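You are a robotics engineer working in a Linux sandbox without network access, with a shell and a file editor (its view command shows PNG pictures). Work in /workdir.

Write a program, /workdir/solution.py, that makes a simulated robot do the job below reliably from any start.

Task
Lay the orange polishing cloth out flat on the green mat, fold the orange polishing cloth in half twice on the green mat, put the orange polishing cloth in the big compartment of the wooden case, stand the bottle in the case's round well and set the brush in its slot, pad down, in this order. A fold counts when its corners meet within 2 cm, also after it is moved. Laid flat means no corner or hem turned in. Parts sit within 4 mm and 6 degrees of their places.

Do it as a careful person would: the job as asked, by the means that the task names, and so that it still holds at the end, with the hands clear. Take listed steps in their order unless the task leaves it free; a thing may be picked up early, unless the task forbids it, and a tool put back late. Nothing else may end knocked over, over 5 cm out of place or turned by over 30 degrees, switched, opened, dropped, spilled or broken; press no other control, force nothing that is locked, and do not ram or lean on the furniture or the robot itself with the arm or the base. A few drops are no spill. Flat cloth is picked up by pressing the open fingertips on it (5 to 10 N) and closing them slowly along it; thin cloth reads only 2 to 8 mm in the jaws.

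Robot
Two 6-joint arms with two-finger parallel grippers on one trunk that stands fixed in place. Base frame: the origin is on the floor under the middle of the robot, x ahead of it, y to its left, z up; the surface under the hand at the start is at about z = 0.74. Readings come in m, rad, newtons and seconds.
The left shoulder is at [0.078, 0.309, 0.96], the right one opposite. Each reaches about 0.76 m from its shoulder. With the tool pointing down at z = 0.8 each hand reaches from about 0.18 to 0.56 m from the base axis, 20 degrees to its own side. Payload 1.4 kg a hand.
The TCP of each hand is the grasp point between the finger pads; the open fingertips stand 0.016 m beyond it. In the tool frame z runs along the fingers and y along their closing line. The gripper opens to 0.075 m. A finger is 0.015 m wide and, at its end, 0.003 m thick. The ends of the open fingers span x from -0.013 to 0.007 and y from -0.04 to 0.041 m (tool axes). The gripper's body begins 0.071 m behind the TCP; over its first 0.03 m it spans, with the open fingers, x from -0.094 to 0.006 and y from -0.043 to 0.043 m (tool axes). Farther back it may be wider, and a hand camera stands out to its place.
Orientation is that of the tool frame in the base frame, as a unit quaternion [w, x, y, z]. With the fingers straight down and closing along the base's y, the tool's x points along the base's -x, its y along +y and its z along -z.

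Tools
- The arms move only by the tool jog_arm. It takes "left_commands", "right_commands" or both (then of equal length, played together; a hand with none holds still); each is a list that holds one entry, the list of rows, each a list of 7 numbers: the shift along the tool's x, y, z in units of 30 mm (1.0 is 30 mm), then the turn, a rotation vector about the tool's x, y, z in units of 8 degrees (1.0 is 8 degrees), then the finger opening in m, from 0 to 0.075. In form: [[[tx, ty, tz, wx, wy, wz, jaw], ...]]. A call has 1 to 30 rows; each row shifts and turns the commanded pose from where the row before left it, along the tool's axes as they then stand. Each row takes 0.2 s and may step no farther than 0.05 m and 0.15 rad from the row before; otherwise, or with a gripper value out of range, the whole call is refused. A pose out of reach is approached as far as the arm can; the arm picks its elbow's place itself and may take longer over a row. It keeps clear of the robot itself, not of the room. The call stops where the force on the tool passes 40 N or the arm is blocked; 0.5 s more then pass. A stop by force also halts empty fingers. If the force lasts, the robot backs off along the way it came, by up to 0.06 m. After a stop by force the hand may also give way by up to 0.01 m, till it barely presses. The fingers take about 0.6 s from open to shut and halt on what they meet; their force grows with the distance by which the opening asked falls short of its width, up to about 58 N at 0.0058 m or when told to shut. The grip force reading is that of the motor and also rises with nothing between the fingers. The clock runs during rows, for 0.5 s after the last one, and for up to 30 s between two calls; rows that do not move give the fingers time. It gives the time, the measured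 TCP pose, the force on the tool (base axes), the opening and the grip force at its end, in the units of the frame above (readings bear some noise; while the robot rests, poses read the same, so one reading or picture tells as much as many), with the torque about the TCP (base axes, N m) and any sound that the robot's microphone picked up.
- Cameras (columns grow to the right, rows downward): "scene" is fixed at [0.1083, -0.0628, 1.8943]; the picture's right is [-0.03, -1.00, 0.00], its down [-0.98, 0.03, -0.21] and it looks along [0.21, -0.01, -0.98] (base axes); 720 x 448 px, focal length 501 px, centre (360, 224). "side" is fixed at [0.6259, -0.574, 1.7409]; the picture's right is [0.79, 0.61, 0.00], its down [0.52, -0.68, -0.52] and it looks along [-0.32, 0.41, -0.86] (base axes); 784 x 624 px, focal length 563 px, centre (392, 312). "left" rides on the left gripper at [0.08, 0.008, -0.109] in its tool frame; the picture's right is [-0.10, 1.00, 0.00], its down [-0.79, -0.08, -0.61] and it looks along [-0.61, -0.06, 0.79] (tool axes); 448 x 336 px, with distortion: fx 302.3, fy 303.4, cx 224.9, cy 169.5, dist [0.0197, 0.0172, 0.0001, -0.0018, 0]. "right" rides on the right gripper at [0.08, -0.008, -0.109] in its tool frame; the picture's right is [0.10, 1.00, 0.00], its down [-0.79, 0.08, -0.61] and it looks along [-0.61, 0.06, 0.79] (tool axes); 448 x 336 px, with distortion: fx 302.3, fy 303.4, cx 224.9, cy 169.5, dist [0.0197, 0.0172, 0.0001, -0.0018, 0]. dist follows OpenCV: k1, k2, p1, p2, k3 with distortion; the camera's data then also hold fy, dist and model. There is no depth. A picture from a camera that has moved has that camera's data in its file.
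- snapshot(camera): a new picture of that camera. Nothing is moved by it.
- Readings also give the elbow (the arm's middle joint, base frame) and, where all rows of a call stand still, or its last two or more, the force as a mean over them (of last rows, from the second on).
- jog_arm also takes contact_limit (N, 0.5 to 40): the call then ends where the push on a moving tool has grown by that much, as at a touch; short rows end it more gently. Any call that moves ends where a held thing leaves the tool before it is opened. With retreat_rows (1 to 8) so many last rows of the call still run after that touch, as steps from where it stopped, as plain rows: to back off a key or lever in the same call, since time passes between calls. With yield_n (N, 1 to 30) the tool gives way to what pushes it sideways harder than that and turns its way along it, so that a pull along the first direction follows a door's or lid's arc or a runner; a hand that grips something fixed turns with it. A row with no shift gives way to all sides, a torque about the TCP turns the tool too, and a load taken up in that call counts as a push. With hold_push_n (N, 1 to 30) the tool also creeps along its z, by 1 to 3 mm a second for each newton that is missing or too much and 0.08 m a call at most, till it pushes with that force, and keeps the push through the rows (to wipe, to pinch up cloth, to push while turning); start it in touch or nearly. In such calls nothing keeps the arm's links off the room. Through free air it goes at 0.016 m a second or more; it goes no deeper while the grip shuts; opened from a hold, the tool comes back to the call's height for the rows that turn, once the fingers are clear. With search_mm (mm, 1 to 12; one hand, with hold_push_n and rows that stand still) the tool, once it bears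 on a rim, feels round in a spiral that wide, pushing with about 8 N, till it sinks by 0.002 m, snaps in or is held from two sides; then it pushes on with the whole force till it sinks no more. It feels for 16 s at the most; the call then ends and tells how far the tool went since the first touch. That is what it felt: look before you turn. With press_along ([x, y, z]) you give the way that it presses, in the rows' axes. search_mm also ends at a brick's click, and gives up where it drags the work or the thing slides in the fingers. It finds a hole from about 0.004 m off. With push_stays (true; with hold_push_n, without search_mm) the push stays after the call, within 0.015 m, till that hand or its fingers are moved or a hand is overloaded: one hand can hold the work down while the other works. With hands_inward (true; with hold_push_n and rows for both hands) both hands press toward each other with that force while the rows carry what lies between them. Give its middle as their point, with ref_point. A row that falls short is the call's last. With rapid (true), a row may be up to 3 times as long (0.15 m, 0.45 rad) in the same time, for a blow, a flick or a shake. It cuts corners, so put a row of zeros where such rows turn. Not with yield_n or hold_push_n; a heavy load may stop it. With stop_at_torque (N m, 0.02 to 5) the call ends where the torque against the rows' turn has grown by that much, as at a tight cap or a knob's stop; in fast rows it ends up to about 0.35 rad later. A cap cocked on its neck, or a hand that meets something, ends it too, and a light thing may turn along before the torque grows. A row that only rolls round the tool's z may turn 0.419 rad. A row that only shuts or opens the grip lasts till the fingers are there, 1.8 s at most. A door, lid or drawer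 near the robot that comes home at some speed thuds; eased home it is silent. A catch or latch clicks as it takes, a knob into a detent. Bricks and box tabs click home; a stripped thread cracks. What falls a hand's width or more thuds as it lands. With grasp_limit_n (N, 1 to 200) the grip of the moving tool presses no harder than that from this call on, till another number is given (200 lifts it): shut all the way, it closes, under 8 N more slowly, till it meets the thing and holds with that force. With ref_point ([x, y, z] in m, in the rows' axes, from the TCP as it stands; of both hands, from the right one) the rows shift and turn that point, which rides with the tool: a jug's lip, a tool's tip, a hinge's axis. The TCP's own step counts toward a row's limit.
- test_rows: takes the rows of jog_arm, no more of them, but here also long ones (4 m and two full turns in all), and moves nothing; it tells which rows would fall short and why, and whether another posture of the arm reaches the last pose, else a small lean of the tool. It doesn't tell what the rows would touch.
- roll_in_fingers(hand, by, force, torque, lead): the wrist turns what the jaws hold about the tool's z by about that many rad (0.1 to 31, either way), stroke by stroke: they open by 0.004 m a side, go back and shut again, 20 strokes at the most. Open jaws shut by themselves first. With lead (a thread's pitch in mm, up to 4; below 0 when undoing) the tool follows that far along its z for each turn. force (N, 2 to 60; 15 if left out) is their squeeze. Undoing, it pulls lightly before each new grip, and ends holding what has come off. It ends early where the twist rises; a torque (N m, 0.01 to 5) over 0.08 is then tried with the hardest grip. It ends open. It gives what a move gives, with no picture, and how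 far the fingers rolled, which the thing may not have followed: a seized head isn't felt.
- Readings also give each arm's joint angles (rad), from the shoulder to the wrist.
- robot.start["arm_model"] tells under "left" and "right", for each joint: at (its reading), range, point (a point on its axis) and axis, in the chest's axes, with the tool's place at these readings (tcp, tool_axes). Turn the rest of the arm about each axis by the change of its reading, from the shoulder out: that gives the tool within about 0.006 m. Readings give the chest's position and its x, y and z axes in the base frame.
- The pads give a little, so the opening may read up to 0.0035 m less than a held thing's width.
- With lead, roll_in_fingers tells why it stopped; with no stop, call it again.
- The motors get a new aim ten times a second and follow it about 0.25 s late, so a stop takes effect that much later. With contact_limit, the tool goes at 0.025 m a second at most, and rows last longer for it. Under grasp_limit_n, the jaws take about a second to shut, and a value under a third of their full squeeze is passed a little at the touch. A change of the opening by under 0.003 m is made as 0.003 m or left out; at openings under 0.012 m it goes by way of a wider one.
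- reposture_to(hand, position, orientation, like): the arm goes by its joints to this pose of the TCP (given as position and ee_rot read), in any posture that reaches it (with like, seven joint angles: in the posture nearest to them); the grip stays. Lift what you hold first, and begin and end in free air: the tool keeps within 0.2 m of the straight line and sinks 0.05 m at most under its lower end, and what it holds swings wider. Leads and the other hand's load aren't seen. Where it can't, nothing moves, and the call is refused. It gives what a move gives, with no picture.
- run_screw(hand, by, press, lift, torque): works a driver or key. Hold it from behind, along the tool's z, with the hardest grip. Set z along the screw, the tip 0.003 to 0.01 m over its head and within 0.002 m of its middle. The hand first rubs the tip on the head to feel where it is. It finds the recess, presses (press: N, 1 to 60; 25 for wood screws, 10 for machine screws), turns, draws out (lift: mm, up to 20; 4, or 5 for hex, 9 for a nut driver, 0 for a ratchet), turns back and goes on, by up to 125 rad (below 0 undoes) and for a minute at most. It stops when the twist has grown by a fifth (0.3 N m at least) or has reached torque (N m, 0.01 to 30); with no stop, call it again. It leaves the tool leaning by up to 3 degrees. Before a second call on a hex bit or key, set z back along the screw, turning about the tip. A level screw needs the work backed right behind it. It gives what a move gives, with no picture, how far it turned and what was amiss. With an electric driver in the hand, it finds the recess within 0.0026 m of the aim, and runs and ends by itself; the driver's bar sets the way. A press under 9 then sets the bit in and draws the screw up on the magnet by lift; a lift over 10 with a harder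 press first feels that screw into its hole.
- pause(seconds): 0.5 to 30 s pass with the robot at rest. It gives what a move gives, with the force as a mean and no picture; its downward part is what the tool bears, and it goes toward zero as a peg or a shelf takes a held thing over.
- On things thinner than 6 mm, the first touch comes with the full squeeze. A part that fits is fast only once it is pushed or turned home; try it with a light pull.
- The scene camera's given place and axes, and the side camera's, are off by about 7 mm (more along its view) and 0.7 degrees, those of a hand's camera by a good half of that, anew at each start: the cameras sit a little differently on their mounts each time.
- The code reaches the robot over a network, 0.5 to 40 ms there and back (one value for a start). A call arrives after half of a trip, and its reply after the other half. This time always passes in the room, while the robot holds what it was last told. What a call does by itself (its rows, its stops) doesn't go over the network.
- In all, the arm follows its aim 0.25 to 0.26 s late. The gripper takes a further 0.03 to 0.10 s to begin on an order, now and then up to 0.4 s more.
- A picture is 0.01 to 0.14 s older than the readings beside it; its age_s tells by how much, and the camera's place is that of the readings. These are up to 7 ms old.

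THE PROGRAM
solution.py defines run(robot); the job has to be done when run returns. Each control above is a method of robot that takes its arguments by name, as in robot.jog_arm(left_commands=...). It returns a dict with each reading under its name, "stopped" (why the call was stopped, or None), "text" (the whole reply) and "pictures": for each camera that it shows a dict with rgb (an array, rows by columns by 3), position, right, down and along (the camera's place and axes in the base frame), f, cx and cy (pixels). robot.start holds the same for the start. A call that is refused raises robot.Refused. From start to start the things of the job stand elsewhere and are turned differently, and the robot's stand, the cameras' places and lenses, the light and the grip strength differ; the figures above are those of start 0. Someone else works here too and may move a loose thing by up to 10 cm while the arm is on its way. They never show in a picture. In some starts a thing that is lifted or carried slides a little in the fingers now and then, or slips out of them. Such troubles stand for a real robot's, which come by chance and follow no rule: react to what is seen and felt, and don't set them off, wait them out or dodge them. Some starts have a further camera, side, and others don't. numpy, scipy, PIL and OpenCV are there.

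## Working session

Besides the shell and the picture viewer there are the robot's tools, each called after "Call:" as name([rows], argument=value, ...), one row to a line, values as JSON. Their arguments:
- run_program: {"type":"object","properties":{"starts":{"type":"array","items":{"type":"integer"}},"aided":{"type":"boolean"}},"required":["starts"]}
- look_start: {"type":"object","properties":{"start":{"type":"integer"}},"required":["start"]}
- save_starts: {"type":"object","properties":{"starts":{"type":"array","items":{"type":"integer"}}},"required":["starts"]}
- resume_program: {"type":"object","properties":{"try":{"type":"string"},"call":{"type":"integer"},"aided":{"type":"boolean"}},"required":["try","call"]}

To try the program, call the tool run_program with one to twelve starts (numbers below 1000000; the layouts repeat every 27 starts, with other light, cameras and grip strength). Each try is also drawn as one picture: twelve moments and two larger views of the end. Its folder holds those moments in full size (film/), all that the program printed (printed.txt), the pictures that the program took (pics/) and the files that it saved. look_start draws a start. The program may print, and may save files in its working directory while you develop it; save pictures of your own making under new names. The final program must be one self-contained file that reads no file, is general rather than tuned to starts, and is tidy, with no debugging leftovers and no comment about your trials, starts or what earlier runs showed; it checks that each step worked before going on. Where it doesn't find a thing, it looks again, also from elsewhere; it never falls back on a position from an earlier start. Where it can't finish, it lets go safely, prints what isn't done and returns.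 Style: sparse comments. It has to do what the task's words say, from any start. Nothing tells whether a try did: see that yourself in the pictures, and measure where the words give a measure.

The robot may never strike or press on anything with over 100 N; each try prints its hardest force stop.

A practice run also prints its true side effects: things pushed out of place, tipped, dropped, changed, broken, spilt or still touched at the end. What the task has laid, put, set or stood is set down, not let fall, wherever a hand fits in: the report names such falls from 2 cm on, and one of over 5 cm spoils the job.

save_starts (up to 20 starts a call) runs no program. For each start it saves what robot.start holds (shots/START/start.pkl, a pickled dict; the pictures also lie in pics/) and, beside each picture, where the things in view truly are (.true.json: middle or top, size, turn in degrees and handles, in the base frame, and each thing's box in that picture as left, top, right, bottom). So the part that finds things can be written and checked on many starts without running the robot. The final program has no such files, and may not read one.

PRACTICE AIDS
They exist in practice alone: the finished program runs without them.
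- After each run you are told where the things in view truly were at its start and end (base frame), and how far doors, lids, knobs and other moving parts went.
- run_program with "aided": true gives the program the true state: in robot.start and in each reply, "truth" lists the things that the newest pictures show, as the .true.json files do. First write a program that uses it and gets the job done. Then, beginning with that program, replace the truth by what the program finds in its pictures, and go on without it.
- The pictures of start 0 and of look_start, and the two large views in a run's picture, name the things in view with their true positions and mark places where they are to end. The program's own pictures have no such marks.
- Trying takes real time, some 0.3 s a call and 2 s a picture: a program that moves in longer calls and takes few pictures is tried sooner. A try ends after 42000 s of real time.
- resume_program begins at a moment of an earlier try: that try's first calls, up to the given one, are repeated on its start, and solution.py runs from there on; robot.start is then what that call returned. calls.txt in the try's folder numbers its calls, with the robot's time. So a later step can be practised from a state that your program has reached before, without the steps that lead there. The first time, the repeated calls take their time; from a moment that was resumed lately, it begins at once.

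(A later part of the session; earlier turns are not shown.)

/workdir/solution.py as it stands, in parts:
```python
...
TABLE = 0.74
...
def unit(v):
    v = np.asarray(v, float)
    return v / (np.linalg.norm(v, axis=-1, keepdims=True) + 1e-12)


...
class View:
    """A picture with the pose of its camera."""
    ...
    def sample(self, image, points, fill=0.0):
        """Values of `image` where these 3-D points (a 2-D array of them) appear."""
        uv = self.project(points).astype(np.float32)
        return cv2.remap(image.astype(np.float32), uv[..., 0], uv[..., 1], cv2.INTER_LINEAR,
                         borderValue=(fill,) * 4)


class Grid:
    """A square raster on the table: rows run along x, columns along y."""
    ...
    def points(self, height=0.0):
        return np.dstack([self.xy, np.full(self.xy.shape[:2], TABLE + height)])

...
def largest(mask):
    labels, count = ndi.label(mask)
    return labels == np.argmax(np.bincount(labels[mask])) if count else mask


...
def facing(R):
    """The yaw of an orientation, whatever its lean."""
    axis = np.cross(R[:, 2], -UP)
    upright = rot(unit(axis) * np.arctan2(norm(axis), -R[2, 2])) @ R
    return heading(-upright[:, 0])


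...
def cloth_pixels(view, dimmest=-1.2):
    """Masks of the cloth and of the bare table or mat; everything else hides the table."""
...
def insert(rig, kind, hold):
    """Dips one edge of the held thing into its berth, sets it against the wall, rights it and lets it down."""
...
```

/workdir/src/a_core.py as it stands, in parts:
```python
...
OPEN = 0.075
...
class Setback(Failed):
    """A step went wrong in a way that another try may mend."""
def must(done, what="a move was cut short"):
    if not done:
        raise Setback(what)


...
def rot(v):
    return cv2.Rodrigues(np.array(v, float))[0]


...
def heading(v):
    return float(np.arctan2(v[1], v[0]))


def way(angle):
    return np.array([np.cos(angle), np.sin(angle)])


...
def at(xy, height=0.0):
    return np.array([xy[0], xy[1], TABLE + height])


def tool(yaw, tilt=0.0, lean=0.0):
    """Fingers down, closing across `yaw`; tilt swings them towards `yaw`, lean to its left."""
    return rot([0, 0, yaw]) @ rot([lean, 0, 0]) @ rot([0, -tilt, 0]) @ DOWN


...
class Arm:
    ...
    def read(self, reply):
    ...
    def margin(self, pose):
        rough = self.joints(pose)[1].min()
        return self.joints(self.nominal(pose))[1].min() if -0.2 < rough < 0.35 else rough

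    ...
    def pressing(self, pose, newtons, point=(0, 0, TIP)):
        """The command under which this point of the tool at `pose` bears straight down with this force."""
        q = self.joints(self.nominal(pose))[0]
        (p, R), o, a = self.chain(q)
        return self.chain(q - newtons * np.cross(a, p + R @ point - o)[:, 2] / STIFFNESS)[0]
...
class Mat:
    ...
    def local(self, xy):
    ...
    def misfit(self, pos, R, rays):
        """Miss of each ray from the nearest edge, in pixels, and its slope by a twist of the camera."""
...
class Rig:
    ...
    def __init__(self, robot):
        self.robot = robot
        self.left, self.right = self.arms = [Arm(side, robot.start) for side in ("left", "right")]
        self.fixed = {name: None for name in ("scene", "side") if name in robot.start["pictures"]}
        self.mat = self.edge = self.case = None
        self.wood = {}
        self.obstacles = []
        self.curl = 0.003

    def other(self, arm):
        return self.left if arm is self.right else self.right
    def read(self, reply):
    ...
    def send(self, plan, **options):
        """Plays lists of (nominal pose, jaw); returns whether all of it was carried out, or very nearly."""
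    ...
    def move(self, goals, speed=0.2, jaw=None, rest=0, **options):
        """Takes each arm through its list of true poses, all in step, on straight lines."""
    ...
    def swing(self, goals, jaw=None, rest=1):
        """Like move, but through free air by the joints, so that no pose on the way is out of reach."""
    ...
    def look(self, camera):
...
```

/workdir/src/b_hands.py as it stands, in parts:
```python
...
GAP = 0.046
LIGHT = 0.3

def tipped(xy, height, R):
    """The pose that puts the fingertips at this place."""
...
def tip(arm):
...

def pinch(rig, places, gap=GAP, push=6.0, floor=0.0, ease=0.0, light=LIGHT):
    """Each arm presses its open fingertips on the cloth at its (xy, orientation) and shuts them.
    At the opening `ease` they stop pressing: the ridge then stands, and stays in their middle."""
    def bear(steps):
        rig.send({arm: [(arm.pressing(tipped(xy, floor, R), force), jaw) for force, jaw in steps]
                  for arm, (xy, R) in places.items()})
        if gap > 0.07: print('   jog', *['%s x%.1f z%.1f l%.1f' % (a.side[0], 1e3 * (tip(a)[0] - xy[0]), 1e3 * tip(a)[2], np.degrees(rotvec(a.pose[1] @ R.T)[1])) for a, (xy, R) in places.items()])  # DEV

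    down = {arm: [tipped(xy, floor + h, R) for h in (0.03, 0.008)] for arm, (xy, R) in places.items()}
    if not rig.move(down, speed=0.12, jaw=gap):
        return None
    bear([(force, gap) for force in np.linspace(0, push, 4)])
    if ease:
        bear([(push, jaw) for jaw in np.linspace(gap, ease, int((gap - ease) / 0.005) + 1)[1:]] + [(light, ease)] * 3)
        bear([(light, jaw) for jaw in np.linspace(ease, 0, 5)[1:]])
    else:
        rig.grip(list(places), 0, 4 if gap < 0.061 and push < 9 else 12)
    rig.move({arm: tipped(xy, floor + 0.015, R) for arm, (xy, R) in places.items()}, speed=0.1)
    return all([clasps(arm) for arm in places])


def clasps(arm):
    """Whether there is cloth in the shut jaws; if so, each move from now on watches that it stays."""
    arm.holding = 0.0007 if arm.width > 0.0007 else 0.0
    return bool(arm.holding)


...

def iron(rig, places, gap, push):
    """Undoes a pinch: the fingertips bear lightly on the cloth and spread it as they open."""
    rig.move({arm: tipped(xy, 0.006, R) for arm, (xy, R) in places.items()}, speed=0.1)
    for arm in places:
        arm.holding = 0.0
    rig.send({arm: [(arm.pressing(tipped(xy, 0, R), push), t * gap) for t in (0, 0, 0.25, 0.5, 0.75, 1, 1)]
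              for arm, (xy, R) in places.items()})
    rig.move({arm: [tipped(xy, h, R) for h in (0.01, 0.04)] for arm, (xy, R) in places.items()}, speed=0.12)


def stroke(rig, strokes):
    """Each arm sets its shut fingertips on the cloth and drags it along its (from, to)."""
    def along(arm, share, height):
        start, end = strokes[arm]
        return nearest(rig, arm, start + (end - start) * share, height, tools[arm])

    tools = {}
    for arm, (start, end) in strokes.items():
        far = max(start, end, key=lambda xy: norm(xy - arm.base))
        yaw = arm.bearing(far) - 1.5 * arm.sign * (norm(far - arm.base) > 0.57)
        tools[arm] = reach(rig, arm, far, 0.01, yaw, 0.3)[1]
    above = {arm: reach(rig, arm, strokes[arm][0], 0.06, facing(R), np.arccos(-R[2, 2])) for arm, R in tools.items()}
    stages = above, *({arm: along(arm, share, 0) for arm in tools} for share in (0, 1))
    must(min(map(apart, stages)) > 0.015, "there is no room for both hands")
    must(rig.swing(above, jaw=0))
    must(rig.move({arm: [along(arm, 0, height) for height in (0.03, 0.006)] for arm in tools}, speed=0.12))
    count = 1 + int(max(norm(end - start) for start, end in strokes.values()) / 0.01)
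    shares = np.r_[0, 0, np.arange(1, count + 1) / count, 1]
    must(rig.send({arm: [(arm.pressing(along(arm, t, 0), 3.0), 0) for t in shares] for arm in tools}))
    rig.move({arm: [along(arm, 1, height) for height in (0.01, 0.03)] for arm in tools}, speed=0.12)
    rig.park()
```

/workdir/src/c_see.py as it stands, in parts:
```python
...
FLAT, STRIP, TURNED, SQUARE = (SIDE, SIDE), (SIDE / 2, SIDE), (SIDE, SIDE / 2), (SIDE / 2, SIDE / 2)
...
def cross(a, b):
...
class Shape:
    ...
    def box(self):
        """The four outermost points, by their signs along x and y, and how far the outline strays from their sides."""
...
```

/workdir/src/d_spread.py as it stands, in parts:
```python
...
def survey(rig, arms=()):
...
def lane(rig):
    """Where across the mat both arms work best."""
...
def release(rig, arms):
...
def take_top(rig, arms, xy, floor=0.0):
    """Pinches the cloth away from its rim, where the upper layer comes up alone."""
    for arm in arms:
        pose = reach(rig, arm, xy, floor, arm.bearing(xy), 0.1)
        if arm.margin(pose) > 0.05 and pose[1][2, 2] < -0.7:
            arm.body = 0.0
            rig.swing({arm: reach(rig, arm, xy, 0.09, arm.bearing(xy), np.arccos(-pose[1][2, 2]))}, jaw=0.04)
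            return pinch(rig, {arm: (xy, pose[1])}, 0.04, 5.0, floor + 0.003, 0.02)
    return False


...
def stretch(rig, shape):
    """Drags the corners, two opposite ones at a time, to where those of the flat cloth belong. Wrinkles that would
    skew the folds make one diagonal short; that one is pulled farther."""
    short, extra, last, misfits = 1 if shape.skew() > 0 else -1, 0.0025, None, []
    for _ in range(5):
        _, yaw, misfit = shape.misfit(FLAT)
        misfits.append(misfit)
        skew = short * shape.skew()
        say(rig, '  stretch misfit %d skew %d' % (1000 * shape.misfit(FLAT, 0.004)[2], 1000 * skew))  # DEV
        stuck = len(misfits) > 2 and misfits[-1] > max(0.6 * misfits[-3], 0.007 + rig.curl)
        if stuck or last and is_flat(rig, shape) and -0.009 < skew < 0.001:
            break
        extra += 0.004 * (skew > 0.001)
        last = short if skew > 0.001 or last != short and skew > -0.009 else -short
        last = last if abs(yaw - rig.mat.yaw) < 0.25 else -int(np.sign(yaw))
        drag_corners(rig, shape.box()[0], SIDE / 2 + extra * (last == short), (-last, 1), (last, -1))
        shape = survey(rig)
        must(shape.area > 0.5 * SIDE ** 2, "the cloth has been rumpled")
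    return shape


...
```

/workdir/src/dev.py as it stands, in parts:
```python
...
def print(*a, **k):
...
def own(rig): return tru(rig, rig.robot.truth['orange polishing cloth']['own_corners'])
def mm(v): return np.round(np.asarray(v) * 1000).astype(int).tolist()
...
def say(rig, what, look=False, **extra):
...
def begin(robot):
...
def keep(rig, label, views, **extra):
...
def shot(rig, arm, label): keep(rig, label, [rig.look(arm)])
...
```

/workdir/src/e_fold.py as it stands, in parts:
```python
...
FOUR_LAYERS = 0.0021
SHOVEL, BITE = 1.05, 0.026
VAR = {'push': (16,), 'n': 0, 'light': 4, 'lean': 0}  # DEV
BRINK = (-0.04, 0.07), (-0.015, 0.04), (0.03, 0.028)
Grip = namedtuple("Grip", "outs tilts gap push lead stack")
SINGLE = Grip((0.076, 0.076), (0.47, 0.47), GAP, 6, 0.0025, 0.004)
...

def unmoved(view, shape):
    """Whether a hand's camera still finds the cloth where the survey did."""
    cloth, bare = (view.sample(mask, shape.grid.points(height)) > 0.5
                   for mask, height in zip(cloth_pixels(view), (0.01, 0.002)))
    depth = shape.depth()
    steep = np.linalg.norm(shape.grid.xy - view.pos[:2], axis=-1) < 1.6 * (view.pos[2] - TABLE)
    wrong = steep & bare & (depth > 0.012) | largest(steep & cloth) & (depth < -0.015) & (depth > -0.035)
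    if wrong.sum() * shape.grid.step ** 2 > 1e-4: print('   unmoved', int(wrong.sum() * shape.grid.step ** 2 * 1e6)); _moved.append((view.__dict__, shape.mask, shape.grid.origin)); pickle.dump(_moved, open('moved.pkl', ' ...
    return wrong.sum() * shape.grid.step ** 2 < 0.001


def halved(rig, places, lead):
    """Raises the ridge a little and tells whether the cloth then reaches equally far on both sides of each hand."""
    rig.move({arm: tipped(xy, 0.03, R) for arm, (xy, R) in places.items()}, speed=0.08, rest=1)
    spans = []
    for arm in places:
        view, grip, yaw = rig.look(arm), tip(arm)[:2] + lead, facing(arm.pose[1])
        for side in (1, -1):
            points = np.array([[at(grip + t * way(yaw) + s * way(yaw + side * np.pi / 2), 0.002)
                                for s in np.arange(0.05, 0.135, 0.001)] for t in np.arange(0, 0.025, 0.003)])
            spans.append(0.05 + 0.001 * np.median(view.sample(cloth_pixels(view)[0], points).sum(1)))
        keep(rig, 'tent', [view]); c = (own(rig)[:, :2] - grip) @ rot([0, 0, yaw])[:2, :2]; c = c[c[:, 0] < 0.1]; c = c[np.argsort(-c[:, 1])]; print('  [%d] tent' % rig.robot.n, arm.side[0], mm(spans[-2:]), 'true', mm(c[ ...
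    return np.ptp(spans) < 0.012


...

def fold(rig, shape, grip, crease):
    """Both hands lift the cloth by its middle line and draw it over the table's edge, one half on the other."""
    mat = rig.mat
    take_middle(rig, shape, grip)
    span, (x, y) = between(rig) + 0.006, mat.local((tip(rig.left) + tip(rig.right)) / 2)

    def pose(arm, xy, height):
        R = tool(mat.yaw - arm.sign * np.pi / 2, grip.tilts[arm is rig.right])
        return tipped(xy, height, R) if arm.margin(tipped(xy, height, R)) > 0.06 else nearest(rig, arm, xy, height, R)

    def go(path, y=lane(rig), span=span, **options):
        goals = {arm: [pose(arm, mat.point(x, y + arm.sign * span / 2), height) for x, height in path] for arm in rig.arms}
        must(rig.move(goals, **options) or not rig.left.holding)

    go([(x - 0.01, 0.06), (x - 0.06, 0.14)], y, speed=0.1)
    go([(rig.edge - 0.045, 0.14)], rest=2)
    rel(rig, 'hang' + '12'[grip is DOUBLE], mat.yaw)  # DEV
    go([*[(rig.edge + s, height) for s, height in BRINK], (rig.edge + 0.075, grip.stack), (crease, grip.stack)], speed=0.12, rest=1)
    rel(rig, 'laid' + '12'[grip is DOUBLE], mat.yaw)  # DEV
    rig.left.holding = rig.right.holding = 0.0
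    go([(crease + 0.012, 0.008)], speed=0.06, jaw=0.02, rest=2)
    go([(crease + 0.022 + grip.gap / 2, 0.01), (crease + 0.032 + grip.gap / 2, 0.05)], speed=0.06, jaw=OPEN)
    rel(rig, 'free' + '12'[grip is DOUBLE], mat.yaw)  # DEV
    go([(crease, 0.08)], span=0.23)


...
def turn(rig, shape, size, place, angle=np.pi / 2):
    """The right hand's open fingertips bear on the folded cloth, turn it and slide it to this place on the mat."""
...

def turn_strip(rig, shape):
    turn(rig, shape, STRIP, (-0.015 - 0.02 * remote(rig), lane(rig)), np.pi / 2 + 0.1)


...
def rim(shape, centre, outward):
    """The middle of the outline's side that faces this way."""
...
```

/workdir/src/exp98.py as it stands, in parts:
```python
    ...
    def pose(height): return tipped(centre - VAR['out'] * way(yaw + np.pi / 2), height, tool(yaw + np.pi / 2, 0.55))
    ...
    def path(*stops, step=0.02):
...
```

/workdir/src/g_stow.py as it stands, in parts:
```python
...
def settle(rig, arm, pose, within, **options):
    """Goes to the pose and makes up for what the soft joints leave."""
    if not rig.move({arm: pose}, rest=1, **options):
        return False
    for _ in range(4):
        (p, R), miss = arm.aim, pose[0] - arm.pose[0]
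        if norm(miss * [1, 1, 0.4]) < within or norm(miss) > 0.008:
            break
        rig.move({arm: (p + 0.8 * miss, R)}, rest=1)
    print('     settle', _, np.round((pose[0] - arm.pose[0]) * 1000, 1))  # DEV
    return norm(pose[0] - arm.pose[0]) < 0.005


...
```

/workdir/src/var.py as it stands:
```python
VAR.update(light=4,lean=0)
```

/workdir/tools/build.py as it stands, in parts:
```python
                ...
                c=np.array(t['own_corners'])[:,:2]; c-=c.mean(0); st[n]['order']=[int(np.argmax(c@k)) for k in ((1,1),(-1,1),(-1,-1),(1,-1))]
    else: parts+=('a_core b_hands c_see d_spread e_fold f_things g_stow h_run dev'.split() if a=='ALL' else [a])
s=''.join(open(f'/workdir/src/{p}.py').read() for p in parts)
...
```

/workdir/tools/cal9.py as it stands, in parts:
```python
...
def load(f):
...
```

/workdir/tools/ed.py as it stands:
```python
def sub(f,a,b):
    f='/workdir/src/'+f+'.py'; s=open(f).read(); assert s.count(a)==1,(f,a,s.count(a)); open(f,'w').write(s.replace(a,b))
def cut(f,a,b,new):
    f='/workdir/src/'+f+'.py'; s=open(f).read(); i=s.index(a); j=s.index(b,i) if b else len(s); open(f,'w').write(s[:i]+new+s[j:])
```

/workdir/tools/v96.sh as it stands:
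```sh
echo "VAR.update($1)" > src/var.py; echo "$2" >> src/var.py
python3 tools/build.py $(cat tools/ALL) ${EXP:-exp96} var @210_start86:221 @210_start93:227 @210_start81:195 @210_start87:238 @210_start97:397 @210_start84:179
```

```bash
cd /workdir && cat > src/exp102.py <<'EOF'
def cycle(rig, mode, push=12):
    shape = survey(rig); c0 = own(rig)[rig.order]
    centre = shape.misfit(TURNED)[0]; across = way(shape.misfit(TURNED)[1] + np.pi / 2)
    centre = np.mean([rim(shape, centre, way(heading(across) + side * np.pi / 2)) for side in (1, -1)], 0)
    centre = (rim(shape, centre, across) + rim(shape, centre, -across)) / 2
    fwd = way(heading(across) - np.pi / 2)
    places = {arm: (centre + arm.sign * out * across, tool(heading(-arm.sign * across), tilt)) for arm, out, tilt in zip(rig.arms, (0.05, 0.046), (0.47, 0.65))}
    rig.swing({arm: tipped(centre + arm.sign * 0.116 * across, 0.06, R) for arm, (xy, R) in places.items()}, jaw=OPEN)
    rig.move({arm: [tipped(xy, h, R) for h in (0.03, 0.008)] for arm, (xy, R) in places.items()}, speed=0.12)
    def bear(steps):
        rig.send({arm: [(arm.pressing(tipped(xy + d, 0, R), force), jaw) for force, jaw, d in steps] for arm, (xy, R) in places.items()})
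    bear([(f, OPEN, 0) for f in np.linspace(0, push, 4)])
    jaws = np.linspace(OPEN, 0.019, 12)[1:]
    if mode == 'near': steps = [(push, j, -fwd * (OPEN - j) * 0.6) for j in jaws]
    if mode == 'far': steps = [(push, j, fwd * (OPEN - j) * 0.6) for j in jaws]
    if mode == 'y': steps = [(push, OPEN, across * 0.02)] + [(push, j, across * y) for j, y in zip(np.linspace(OPEN, 0.019, 7)[1:], (0.0, -0.02, -0.04, -0.02, 0.0, 0.02))] + [(push, 0.019, across * 0)]
    d = steps[-1][2]
    bear(steps)
    shot(rig, rig.right, 'f'); c1 = own(rig)[rig.order] - np.r_[d, 0]
    bear([(4, 0.019, d)] * 3 + [(4, j, d) for j in np.linspace(0.019, 0, 5)[1:]])
    places = {arm: (xy + d, R) for arm, (xy, R) in places.items()}
    rig.move({arm: tipped(xy, 0.015, R) for arm, (xy, R) in places.items()}, speed=0.1)
    shot(rig, rig.right, 'f'); c2 = own(rig)[rig.order] - np.r_[d, 0]
    L = lambda c: mm(np.abs((c[:, :2] - centre) @ fwd))
    print('CYC', mode, 'pre', L(c0), 'at19', L(c1), 'post', L(c2), 'w', mm([a.width * 10 for a in rig.arms]))
    iron(rig, places, OPEN, 4)
    release(rig, rig.arms)
def main(robot):
    global LIMIT
    LIMIT = 9999
    rig = begin(robot)
    for mode in ('far', 'near', 'y'): cycle(rig, mode)
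EOF
EXP=exp102 sh tools/v96.sh "light=4,lean=0"
```

```text
(no output)
```

Call:
resume_program(try="210_start86", call=221, aided=true)

```text
start 86: the program ran to its end; ended at 462 s after 51 calls; force stops 0; side effects: none; picture: runs/239_start86/film.png
truly, at the start (base frame, m): orange polishing cloth middle [0.467, -0.252, 0.757], its own corners [[0.46, -0.149, 0.741], [0.478, -0.227, 0.741], [0.525, -0.346, 0.741], [0.504, -0.221, 0.75]], 23% lying open; green mat top [0.475, 0.045, 0.74], turned -90.0 degrees; big compartment of the wooden case top [0.435, 0.398, 0.75], turned -90.0 degrees; cleaner bottle middle [0.495, 0.646, 0.789], turned -20.0 degrees; record brush middle [0.399, 0.532, 0.76], turned -81.0 degrees; cleaning job tray middle [0.435, 0.41, 0.747], turned -90.0 degrees; wooden case middle [0.435, 0.368, 0.758], turned -90.0 degrees
truly, at the end (base frame, m): orange polishing cloth middle [0.464, -0.003, 0.742], its own corners [[0.321, -0.015, 0.741], [0.563, -0.099, 0.741], [0.565, -0.098, 0.742], [0.328, -0.016, 0.742]], 51% lying open; green mat top [0.475, 0.045, 0.74], turned -90.0 degrees; big compartment of the wooden case top [0.435, 0.398, 0.75], turned -90.0 degrees; cleaner bottle middle [0.495, 0.646, 0.789], turned -20.0 degrees; record brush middle [0.399, 0.532, 0.76], turned -81.0 degrees; cleaning job tray middle [0.435, 0.41, 0.747], turned -90.0 degrees; wooden case middle [0.435, 0.368, 0.758], turned -90.0 degrees; channel one fader middle [0.435, -0.597, 0.789], slid to 0.0 (shut 0.0, open 0.07); channel two fader middle [0.431, -0.628, 0.789], slid to 0.008 (shut 0.0, open 0.07); channel three fader middle [0.416, -0.655, 0.789], slid to 0.004 (shut 0.0, open 0.07); channel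 four fader middle [0.401, -0.681, 0.789], slid to 0.0 (shut 0.0, open 0.07); channel five fader middle [0.397, -0.712, 0.789], slid to 0.008 (shut 0.0, open 0.07); channel six fader middle [0.382, -0.738, 0.789], slid to 0.004 (shut 0.0, open 0.07); effect fader middle [0.367, -0.764, 0.789], slid to 0.0 (shut 0.0, open 0.07); group fader middle [0.354, -0.796, 0.789], slid to 0.0 (shut 0.0, open 0.07); mixer effect mute button middle [0.385, -0.79, 0.787], slid to -0.0 (shut 0.0, open 0.002)
truly, parts that move: channel one fader slides from 0 (shut) to 70 (open) mm: 0 at the start, 0 to 0 on the way, 0 at the end; channel two fader slides from 0 (shut) to 70 (open) mm: 8 at the start, 8 to 8 on the way, 8 at the end; channel three fader slides from 0 (shut) to 70 (open) mm: 4 at the start, 4 to 4 on the way, 4 at the end; channel four fader slides from 0 (shut) to 70 (open) mm: 0 at the start, 0 to 0 on the way, 0 at the end; channel five fader slides from 0 (shut) to 70 (open) mm: 8 at the start, 8 to 8 on the way, 8 at the end; channel six fader slides from 0 (shut) to 70 (open) mm: 4 at the start, 4 to 4 on the way, 4 at the end; effect fader slides from 0 (shut) to 70 (open) mm: 0 at the start, 0 to 0 on the way, 0 at the end; group fader slides from 0 (shut) to 70 (open) mm: 0 at the start, 0 to 0 on the way, 0 at the end
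```

```bash
cd /workdir; for d in runs/239_*; do echo $d; grep 'CYC\|EXC' $d/log.txt | cut -c1-150; done; G=1 python3 tools/fp.py f 2 600 239_start86
```

```text
runs/239_start86
CYC far pre [130, 125, 126, 124] at19 [132, 116, 80, 75] post [125, 99, 89, 86] w [39, 29]
CYC near pre [130, 125, 127, 125] at19 [86, 79, 118, 118] post [96, 88, 96, 95] w [24, 29]
CYC y pre [129, 125, 127, 126] at19 [102, 95, 98, 96] post [105, 87, 95, 94] w [25, 29]
```

View /workdir/view/t.png

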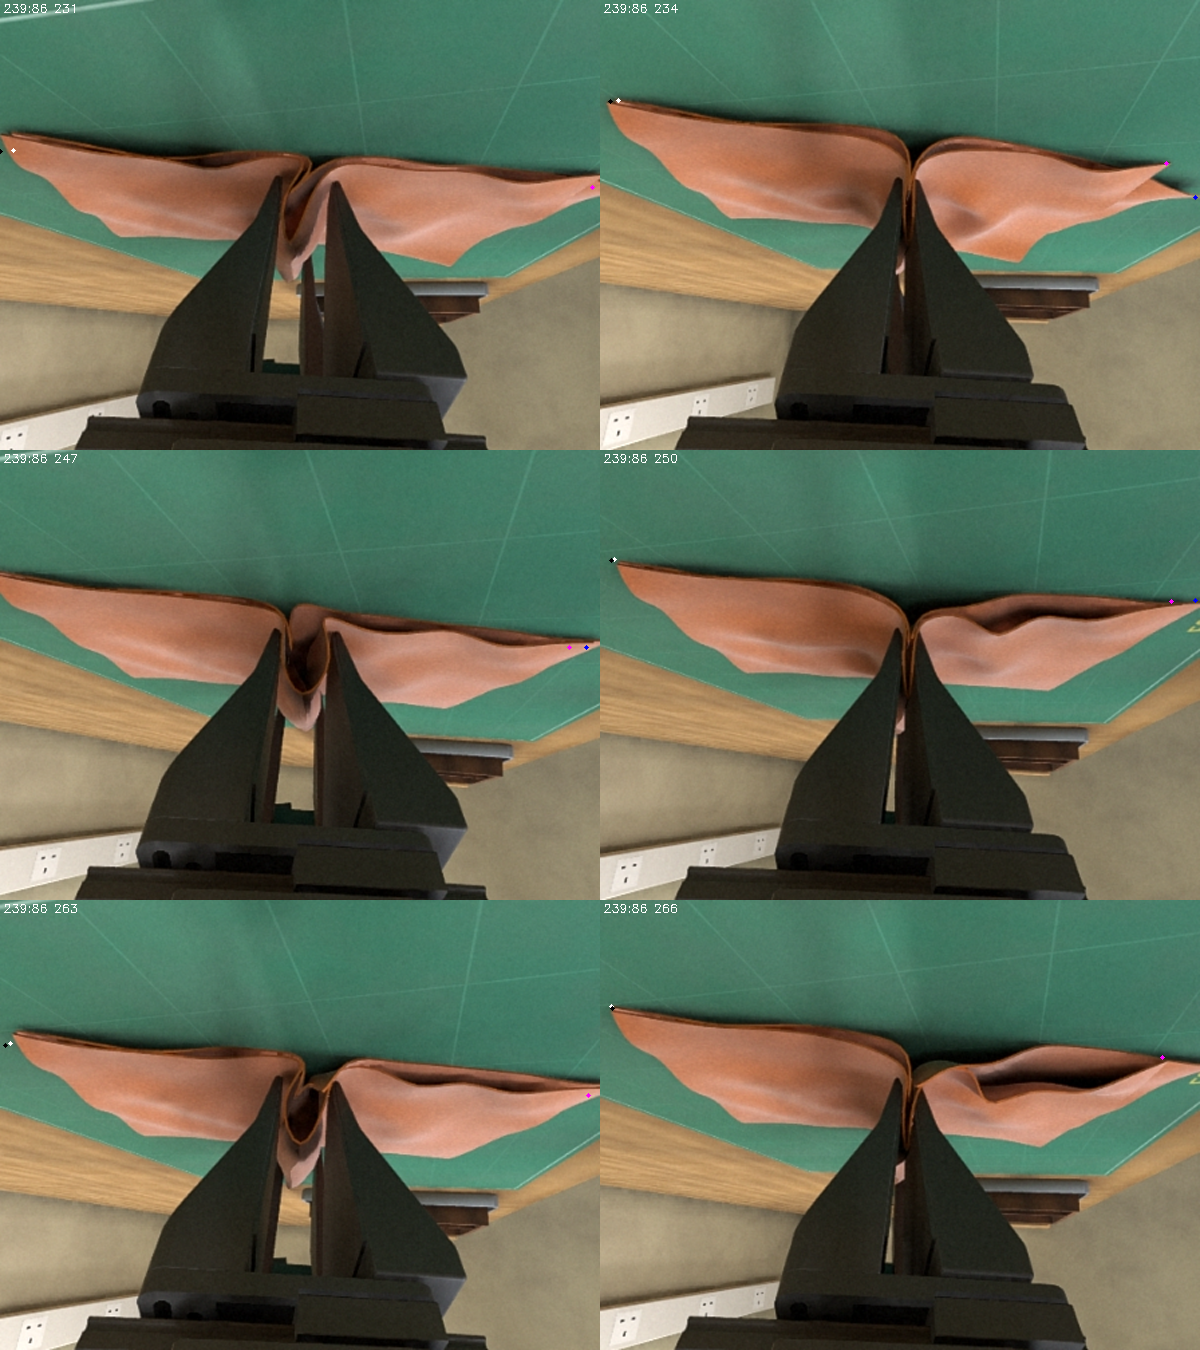

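```bash
cd /workdir && for d in runs/210_* runs/21[1-9]_* runs/237_* runs/238_*; do grep 'tent.*true \[[^]]*,[^]]*,[^]]*\]\|free2' $d/log.txt | sed -e 's/.*tent //' -e 's/\] \[[-0-9, ]*\] w/] w/' -e 's/.*free2 *\([0-9]*\).*/=> \1#/' -e 's/, /,/g' -e 's/^l \(\[[0-9,]*\]\) true \[[-0-9,]*\]/l \1/' | tr '\n' ' ' | tr '#' '\n'; done | head -34
```

```text
r [74,88] true [90,88,-80,-87] w 29 => 17
 r [96,88] true [101,89,-81,-86] w 27 => 22
 r [90,91] true [92,88,-84,-84] w 30 => 41
 r [87,101] true [91,89,-87,-100] w 27 => 21
 l [91,78] w 27 r [88,103] true [88,82,-82,-103] w 27 => 23
 r [98,99] true [92,91,-85,-99] w 25 => 21
 r [93,94] true [104,87,-89,-91] w 28 => 39
 r [84,93] true [101,86,-90,-91] w 27 => 31
 r [91,89] true [89,85,-85,-87] w 32 => 7
 r [96,87] true [90,89,-88,-90] w 38 => 19
 r [95,90] true [91,89,-85,-86] w 25 => 22
 r [84,93] true [90,89,-84,-85] w 31 => 10
 r [92,88] true [90,87,-81,-85] w 28 => 14
 r [104,91] true [107,92,-87,-88] w 32 => 33
 r [105,95] true [102,89,-88,-89] w 26 => 26
 r [93,110] true [92,91,-85,-112] w 26 => 42
 r [100,92] true [104,90,-89,-90] w 27 => 34
 r [103,91] true [106,92,-88,-88] w 29 => 34
 r [105,90] true [107,92,-86,-87] w 29 => 34
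 r [104,90] true [107,92,-86,-87] w 29 => 31
 r [104,110] true [106,92,-98,-99] w 27 => 34
 r [106,90] true [108,95,-86,-88] w 27 => 32
 r [99,94] true [101,89,-89,-90] w 27 => 31
 r [103,91] true [107,92,-87,-88] w 25 => 28
 r [108,93] true [120,88,-89,-90] w 27 => 48
 
```

```bash
cd /workdir && cat > tools/tent2.py <<'EOF'
import sys,glob,pickle
sys.path.insert(0,'/workdir')
import numpy as np, solution as S
from solution import *
from builtins import print
def mk(d):
    v=View.__new__(View); v.__dict__.update(d); return v
for pat in sys.argv[1:]:
  for d in sorted(glob.glob('/workdir/runs/'+pat)):
    last=None
    for f in sorted(glob.glob(d+'/d[0-9]*.pkl')):
        import os
        if os.path.getsize(f)>900000: continue
        z=pickle.load(open(f,'rb'))
        if z['label']!='tent' or z['truth']['orange polishing cloth']['lies_open']>0.55: continue
        v=mk(z['views'][0]); yaw=facing(v.tool[1])
        if yaw<0: last=v; continue
        grip=z['tips'][1][:2]; ax=unit(z['tips'][0][:2]-grip); fwd=np.array([ax[1],-ax[0]])
        c=(z['own'][:,:2]-grip)@fwd
        g=Grid(grip,0.15,0.001); m=largest(v.sample(cloth_pixels(v)[0],g.points(0.002))>0.5)
        P=g.xy[m]-grip; t,s=P@ax,P@fwd
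        out=[]
        for side in (-1,1):
            i=np.argmax(np.where(t<0.03,side*s-0.7*t,-1)); out+=[abs(s[i]),t[i]]
        print(d[-11:],mm([-c.min(),c.max()]),mm(np.sort(c)[1:3]),'seen',mm(out[::2]),mm(out[1::2]),'err',mm(np.array(out[::2])-[-c.min(),c.max()]),'z',mm(z['own'][np.argsort(c),2]-TABLE))
EOF
python3 tools/tent2.py '210_*' '237_*' '238_*' '20[6-9]_*'
```

```text
210_start81 [88, 89] [-86, 82] seen [3, 88] [29, -24] err [-85, -1] z [1, 1, 6, 1]
210_start81 [100, 87] [-88, 82] seen [96, 90] [-4, -16] err [-4, 3] z [1, 2, 12, 4]
210_start83 [91, 87] [-86, 87] seen [96, 86] [8, -18] err [5, 0] z [11, 11, 2, 1]
210_start84 [89, 102] [-87, 88] seen [98, 98] [0, -9] err [9, -4] z [1, 10, 12, 1]
210_start84 [86, 105] [-80, 84] seen [85, 103] [-2, -2] err [-1, -2] z [1, 9, 13, 1]
210_start85 [90, 101] [-88, 88] seen [30, 86] [3, -18] err [-60, -15] z [7, 5, 1, 1]
210_start86 [102, 92] [-86, 91] seen [104, 91] [-5, -13] err [1, -2] z [3, 1, 1, 1]
210_start86 [100, 92] [-85, 91] seen [99, 89] [-9, -13] err [-1, -3] z [1, 1, 1, 2]
210_start87 [87, 90] [-83, 88] seen [12, 88] [13, -21] err [-75, -2] z [2, 1, 2, 1]
210_start87 [89, 90] [-89, 88] seen [10, 89] [1, -21] err [-79, -1] z [1, 2, 9, 1]
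210_start89 [89, 87] [-88, 86] seen [88, 86] [-15, -22] err [-1, -1] z [1, 1, 2, 1]
210_start89 [88, 87] [-87, 86] seen [91, 89] [-10, -16] err [3, 2] z [6, 5, 5, 4]
210_start90 [89, 86] [-86, 83] seen [86, 85] [-20, -26] err [-3, -1] z [1, 8, 2, 1]
210_start93 [105, 90] [-90, 89] seen [103, 87] [-10, -19] err [-2, -2] z [1, 2, 1, 1]
210_start95 [100, 91] [-88, 90] seen [99, 89] [-11, -18] err [-1, -2] z [1, 2, 1, 2]
210_start97 [90, 114] [-89, 87] seen [92, 104] [-17, 2] err [2, -10] z [4, 1, 10, 1]
237_start93 [105, 90] [-91, 89] seen [103, 89] [-5, -17] err [-2, -1] z [1, 2, 2, 1]
238_start86 [119, 91] [-87, 91] seen [114, 91] [0, -15] err [-4, 0] z [5, 1, 2, 1]
```

```bash
cd /workdir && cp -r src src_bak_239 && python3 - <<'EOF'
exec(open('tools/ed.py').read())
cut('b_hands','def pinch(rig, places','def clasps','''def bear(rig, places, steps, floor=0.0, drift=0.0):
    """Plays steps (force, jaw) with the fingertips on the cloth. As the jaws shut, the hands drift to their places."""
    rig.send({arm: [(arm.pressing(tipped(xy - drift * jaw, floor, R), force), jaw) for force, jaw in steps]
              for arm, (xy, R) in places.items()})


def pinch(rig, places, gap=GAP, push=6.0, floor=0.0, light=None, drift=0.0):
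    """Each arm presses its open fingertips on the cloth at its (xy, orientation) and shuts them.
    Once the ridge stands they press only with the force `light`, so that it stays in their middle."""
    down = {arm: [tipped(xy - drift * gap, floor + h, R) for h in (0.03, 0.008)] for arm, (xy, R) in places.items()}
    if not rig.move(down, speed=0.12, jaw=gap):
        return None
    bear(rig, places, [(force, gap) for force in np.linspace(0, push, 4)], floor, drift)
    if light:
        jaws = np.linspace(gap, STANDS, int((gap - STANDS) / 0.005) + 1)[1:]
        bear(rig, places, [(push, jaw) for jaw in jaws] + [(light, STANDS)] * 3, floor, drift)
        bear(rig, places, [(light, jaw) for jaw in np.linspace(STANDS, 0, 5)[1:]], floor, drift)
    else:
        rig.grip(list(places), 0, 4)
    rig.move({arm: tipped(xy, floor + 0.015, R) for arm, (xy, R) in places.items()}, speed=0.1)
    return all([clasps(arm) for arm in places])


''')
sub('b_hands','LIGHT = 0.3','STANDS = 0.019')
cut('b_hands','def iron(','def stroke','''def iron(rig, places, gap, push, drift=0.0):
    """Undoes a pinch: the fingertips bear lightly on the cloth and spread it as they open."""
    rig.move({arm: tipped(xy, 0.006, R) for arm, (xy, R) in places.items()}, speed=0.1)
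    for arm in places:
        arm.holding = 0.0
    bear(rig, places, [(push, t * gap) for t in (0, 0, 0.25, 0.5, 0.75, 1, 1)], drift=drift)
    rig.move({arm: [tipped(xy - drift * gap, h, R) for h in (0.01, 0.04)] for arm, (xy, R) in places.items()}, speed=0.12)


''')
sub('d_spread','0.04, 5.0, floor + 0.003, 0.02)','0.04, 5.0, floor + 0.003, 0.3)')
sub('e_fold',"VAR = {'push': (16,), 'n': 0, 'light': 4, 'lean': 0}  # DEV","VAR = {'sway': -1}  # DEV")
cut('e_fold','Grip = namedtuple','def unmoved','''Grip = namedtuple("Grip", "outs tilts gap push light lead stack")
SINGLE = Grip((0.076, 0.076), (0.47, 0.47), GAP, 6, 0.3, 0.0025, 0.004)
DOUBLE = Grip((0.05, 0.046), (0.47, 0.65), OPEN, 12, 4, 0.0, 0.006)


''')
cut('e_fold','def halved(','def fold(rig','''def halved(rig, lead):
    """Whether the cloth reaches equally far on both sides of each hand."""
    spans = []
    for arm in rig.arms:
        view, grip, yaw = rig.look(arm), tip(arm)[:2] + lead, facing(arm.pose[1])
        for side in (1, -1):
            points = np.array([[at(grip + t * way(yaw) + s * way(yaw + side * np.pi / 2), 0.002)
                                for s in np.arange(0.05, 0.135, 0.001)] for t in np.arange(0, 0.025, 0.003)])
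            spans.append(0.05 + 0.001 * np.median(view.sample(cloth_pixels(view)[0], points).sum(1)))
        keep(rig, 'tent', [view]); c = (own(rig)[:, :2] - grip) @ rot([0, 0, yaw])[:2, :2]; c = c[c[:, 0] < 0.1]; c = c[np.argsort(-c[:, 1])]; print('  [%d] tent' % rig.robot.n, arm.side[0], mm(spans[-2:]), 'true', mm(c[:, 1]), mm(c[:, 0]), 'w', mm(arm.width * 10))  # DEV
    return np.ptp(spans) < 0.012


def excess(rig):
    """By how much the strip's near and far corners lie farther from the raised ridge than they should."""
    view, grip = rig.look(rig.right), tip(rig.right)[:2]
    grid, across = Grid(grip, 0.14, 0.001), unit(tip(rig.left)[:2] - grip)
    seen = grid.xy[ndi.binary_opening(view.sample(cloth_pixels(view)[0], grid.points(0.002)) > 0.5)] - grip
    ahead, inward = np.r_[cross(seen, across), 0], np.r_[seen @ across, 0]
    keep(rig, 'tent', [view]); print('  [%d] ridge %d true' % (rig.robot.n, rig.sway), mm(np.abs(cross(own(rig)[rig.order][:, :2] - grip, across)) - 0.088), 'w', mm([a.width * 10 for a in rig.arms]), end=' ')  # DEV
    return np.array([side * ahead[np.argmax((side * ahead - 0.7 * inward) * (inward < 0.03))] for side in (-1, 1)]) - 0.088


def take_middle(rig, shape, grip):
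    """Both hands pinch the cloth's middle line, each on its own side. Where a finger has left the strip's lower
    layer behind, that finger stands still the next time and the other one comes to it."""
    corners = shape.box()[0]
    hems = {side: (corners[1, side] + corners[-1, side]) / 2 for side in (1, -1)}
    centre, across = (hems[1] + hems[-1]) / 2, unit(hems[1] - hems[-1])
    if grip is DOUBLE:
        across = way(shape.misfit(TURNED)[1] + np.pi / 2)
        centre = np.mean([rim(shape, centre, way(heading(across) + side * np.pi / 2)) for side in (1, -1)], 0)
    centre = (rim(shape, centre, across) + rim(shape, centre, -across)) / 2
    ahead = way(heading(across) - np.pi / 2)
    drift = 0.6 * rig.sway * ahead * (grip is DOUBLE)
    ridge = centre - grip.lead * ahead + drift * grip.gap
    places = {arm: (ridge + arm.sign * out * across, tool(heading(-arm.sign * across), tilt))
              for arm, out, tilt in zip(rig.arms, grip.outs, grip.tilts)}
    if min(arm.margin(tipped(xy - drift * jaw, 0, R)) for arm, (xy, R) in places.items() for jaw in (0, grip.gap)) < 0.04:
        if grip is DOUBLE:
            turn(rig, shape, TURNED, (max(rig.mat.local(centre)[0] - 0.015, -0.055), lane(rig) + 0.02), 0.05)
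            rig.sway = min(rig.sway, rig.sway / 2)
        else:
            near = {arm: corners[-1, arm.sign] + 0.014 * np.array([1, -arm.sign]) for arm in rig.arms}
            stroke(rig, {arm: (xy, xy + [-0.022, 0.004]) for arm, xy in near.items()})
        raise Setback("the cloth was out of reach")
    above = {arm: tipped(centre + arm.sign * 0.116 * across, 0.06, R) for arm, (xy, R) in places.items()}
    must(rig.swing(above, jaw=grip.gap))
    must(all(unmoved(rig.look(arm), shape) for arm in places), "the cloth has been moved")
    if grip is DOUBLE: print('   pre', mm(np.abs((own(rig)[rig.order][:, :2] - centre) @ ahead)))  # DEV
    good = pinch(rig, places, grip.gap, grip.push, light=grip.light, drift=drift)
    good = good and rig.move({arm: tipped(xy, 0.03, R) for arm, (xy, R) in places.items()}, speed=0.08, rest=1)
    if good and grip is DOUBLE:
        near, far = excess(rig)
        print('seen', mm([near, far]))  # DEV
        good = FOUR_LAYERS < rig.right.width < 0.006 and max(near, far, abs(near - far)) < 0.009
        rig.sway = 1 if far > near else -1
    elif good:
        good = halved(rig, grip.lead * ahead)
    if not good:
        iron(rig, places, min(grip.gap + 0.004, OPEN), 0.35 * grip.push, drift)
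        raise Setback("the pinch missed the middle")
    say(rig, 'pinched')  # DEV


''')
sub('e_fold','def turn_strip(rig, shape):\n','def turn_strip(rig, shape):\n    rig.sway = -1\n')
sub('a_core','        self.curl = 0.003\n','        self.curl = 0.003\n        self.sway = -1\n')
sub('e_fold','    for _ in range(4):\n        must(shape.fits','    for _ in range(5):\n        must(shape.fits')
EOF
grep -n 'def inspect' -A22 src/g_stow.py; EXP=exp95 sh tools/v96.sh ""
```

```text
5:def inspect(rig, arm, point, height=0.15):
6-    """A picture from the hand, taken as steeply over the point as the arm can."""
7-    for tilt in np.arange(-0.1, 1.0, 0.05):
8-        R = tool(arm.bearing(point), tilt)
9-        sight, p = R @ unit([-0.42, 0, 1]), point - R @ arm.lens
10-        pose = p + sight * (TABLE + height - (p + R @ POINT)[2]) / sight[2], R
11-        if arm.margin(pose) > 0.1 and clear(rig, pose):
12-            break
13-    rig.swing({arm: pose})
14-    return rig.look(arm)
15-
16-
17-def vantages(rig):
18-    """Ever new sets of pictures: from the fixed cameras, then from the hand at several places."""
19-    for spot in (None, None, (0, 0.3), (0, 0.5), (0.15, 0.55), (0.15, 0.3), None):
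20-        if spot is None:
21-            rig.park()
22-            yield rig.overview() + [rig.look(rig.left)]
23-        else:
24-            yield [inspect(rig, rig.left, at(rig.mat.point(*spot)), 0.22)]
25-
26-
27-def locate_case(rig):
```

Call:
resume_program(try="210_start93", call=227, aided=true)

```text
start 93: the program ran to its end; ended at 473 s after 83 calls; force stops 0; side effects: none; picture: runs/240_start93/film.png
truly, at the start (base frame, m): orange polishing cloth middle [0.416, -0.271, 0.757], its own corners [[0.419, -0.165, 0.741], [0.416, -0.246, 0.741], [0.467, -0.361, 0.741], [0.456, -0.253, 0.741]], 25% lying open; green mat top [0.475, -0.005, 0.74], turned -90.0 degrees; big compartment of the wooden case top [0.435, 0.348, 0.75], turned -90.0 degrees; cleaner bottle middle [0.471, 0.583, 0.789], turned -25.0 degrees; record brush middle [0.399, 0.482, 0.76], turned -81.0 degrees; cleaning job tray middle [0.435, 0.36, 0.747], turned -90.0 degrees; wooden case middle [0.435, 0.318, 0.758], turned -90.0 degrees
truly, at the end (base frame, m): orange polishing cloth middle [0.444, 0.353, 0.753], its own corners [[0.502, 0.286, 0.753], [0.507, 0.3, 0.752], [0.508, 0.299, 0.751], [0.504, 0.293, 0.754]], 27% lying open; green mat top [0.475, -0.005, 0.74], turned -90.0 degrees; big compartment of the wooden case top [0.435, 0.348, 0.75], turned -90.0 degrees; cleaner bottle middle [0.471, 0.583, 0.789], turned -25.0 degrees; record brush middle [0.399, 0.482, 0.76], turned -81.0 degrees; wooden case middle [0.435, 0.318, 0.758], turned -90.0 degrees; cleaning job tray middle [0.435, 0.36, 0.747], turned -90.0 degrees; channel one fader middle [0.435, -0.647, 0.789], slid to 0.0 (shut 0.0, open 0.07); channel two fader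 middle [0.431, -0.678, 0.789], slid to 0.008 (shut 0.0, open 0.07); channel three fader middle [0.416, -0.704, 0.789], slid to 0.004 (shut 0.0, open 0.07); channel four fader middle [0.401, -0.731, 0.789], slid to 0.0 (shut 0.0, open 0.07); channel five fader middle [0.397, -0.762, 0.789], slid to 0.008 (shut 0.0, open 0.07); channel six fader middle [0.382, -0.788, 0.789], slid to 0.004 (shut 0.0, open 0.07)
truly, parts that move: channel one fader slides from 0 (shut) to 70 (open) mm: 0 at the start, 0 to 0 on the way, 0 at the end; channel two fader slides from 0 (shut) to 70 (open) mm: 8 at the start, 8 to 8 on the way, 8 at the end; channel three fader slides from 0 (shut) to 70 (open) mm: 4 at the start, 4 to 4 on the way, 4 at the end; channel four fader slides from 0 (shut) to 70 (open) mm: 0 at the start, 0 to 0 on the way, 0 at the end; channel five fader slides from 0 (shut) to 70 (open) mm: 8 at the start, 8 to 8 on the way, 8 at the end; channel six fader slides from 0 (shut) to 70 (open) mm: 4 at the start, 4 to 4 on the way, 4 at the end
```

```bash
cd /workdir; for d in runs/240_*; do echo $d; cut -c1-130 $d/log.txt; done; G=1 python3 tools/fp.py f,tent,sq,bay 4 400 240_start93
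```

```text
runs/240_start93
   pre [129, 122, 122, 124]
  [242] ridge -1 true [14, 2, 0, 1] w [34, 25] seen [12, 0]
  setback fold_twice the pinch missed the middle
[250 388s] fold_twice [73, 67, 6, 68] open 0.50 top 13 [[-158,-30,1],[97,-62,1],[97,-59,2],[-152,-33,2]] w [248, 246]
   pre [131, 125, 126, 126]
  [260] ridge -1 true [0, -6, 1, 1] w [34, 27] seen [-2, 2]
[260 402s] pinched open 0.37 top 58 [[-160,-38,1],[17,-51,1],[17,-49,2],[-154,-39,2]] w [34, 27]
  [263] hang2  52/53 [[-18,4,7],[34,9,1],[10,5,-2]] b [-246, -61, 48]
  [265] laid2  16/16 [[2,1,2],[16,-2,-2],[8,1,0]] b [-124, -60, 3]
  [268] free2  18/18 [[8,-3,3],[18,-4,0],[10,-1,0]] b [-125, -59, 1]
[274 420s] fold_twice [97, 67, 66, 5] open 0.27 top 20 [[-125,-59,1],[-115,-60,1],[-107,-63,1],[-117,-62,4]] w [250, 248]
  [280] turned 18/18 [[3,7,3],[6,17,0],[2,9,0]] b [18, -63, 1]
[285 437s] turn_square [95, 129, 129, 7] open 0.27 top 19 [[18,-63,1],[20,-54,1],[24,-46,1],[21,-56,4]] w [250, 248]
   square 18/18 20 [141, 131]
  [293] under  18/18 [[7,-3,3],[17,-6,0],[9,-2,0]] b [18, -63, 1]
  [298] wedged 0 w32 18/18 [[7,-2,3],[17,-5,0],[9,-1,0]] b [20, -65, 1]
  [300] bay    15/15 [[8,-2,1],[13,-6,-2],[14,-5,-1]] b [27, 291, 13]
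[307 471s] pack None open 0.27 top 27 [[27,291,13],[32,305,12],[33,304,11],[29,298,14]] w [253, 250]
   bay 15/15 6 [136, 137] [75, 73]
  [310] end    15/15 [[7,-2,1],[13,-6,-2],[14,-5,-1]] b [27, 291, 13]
```

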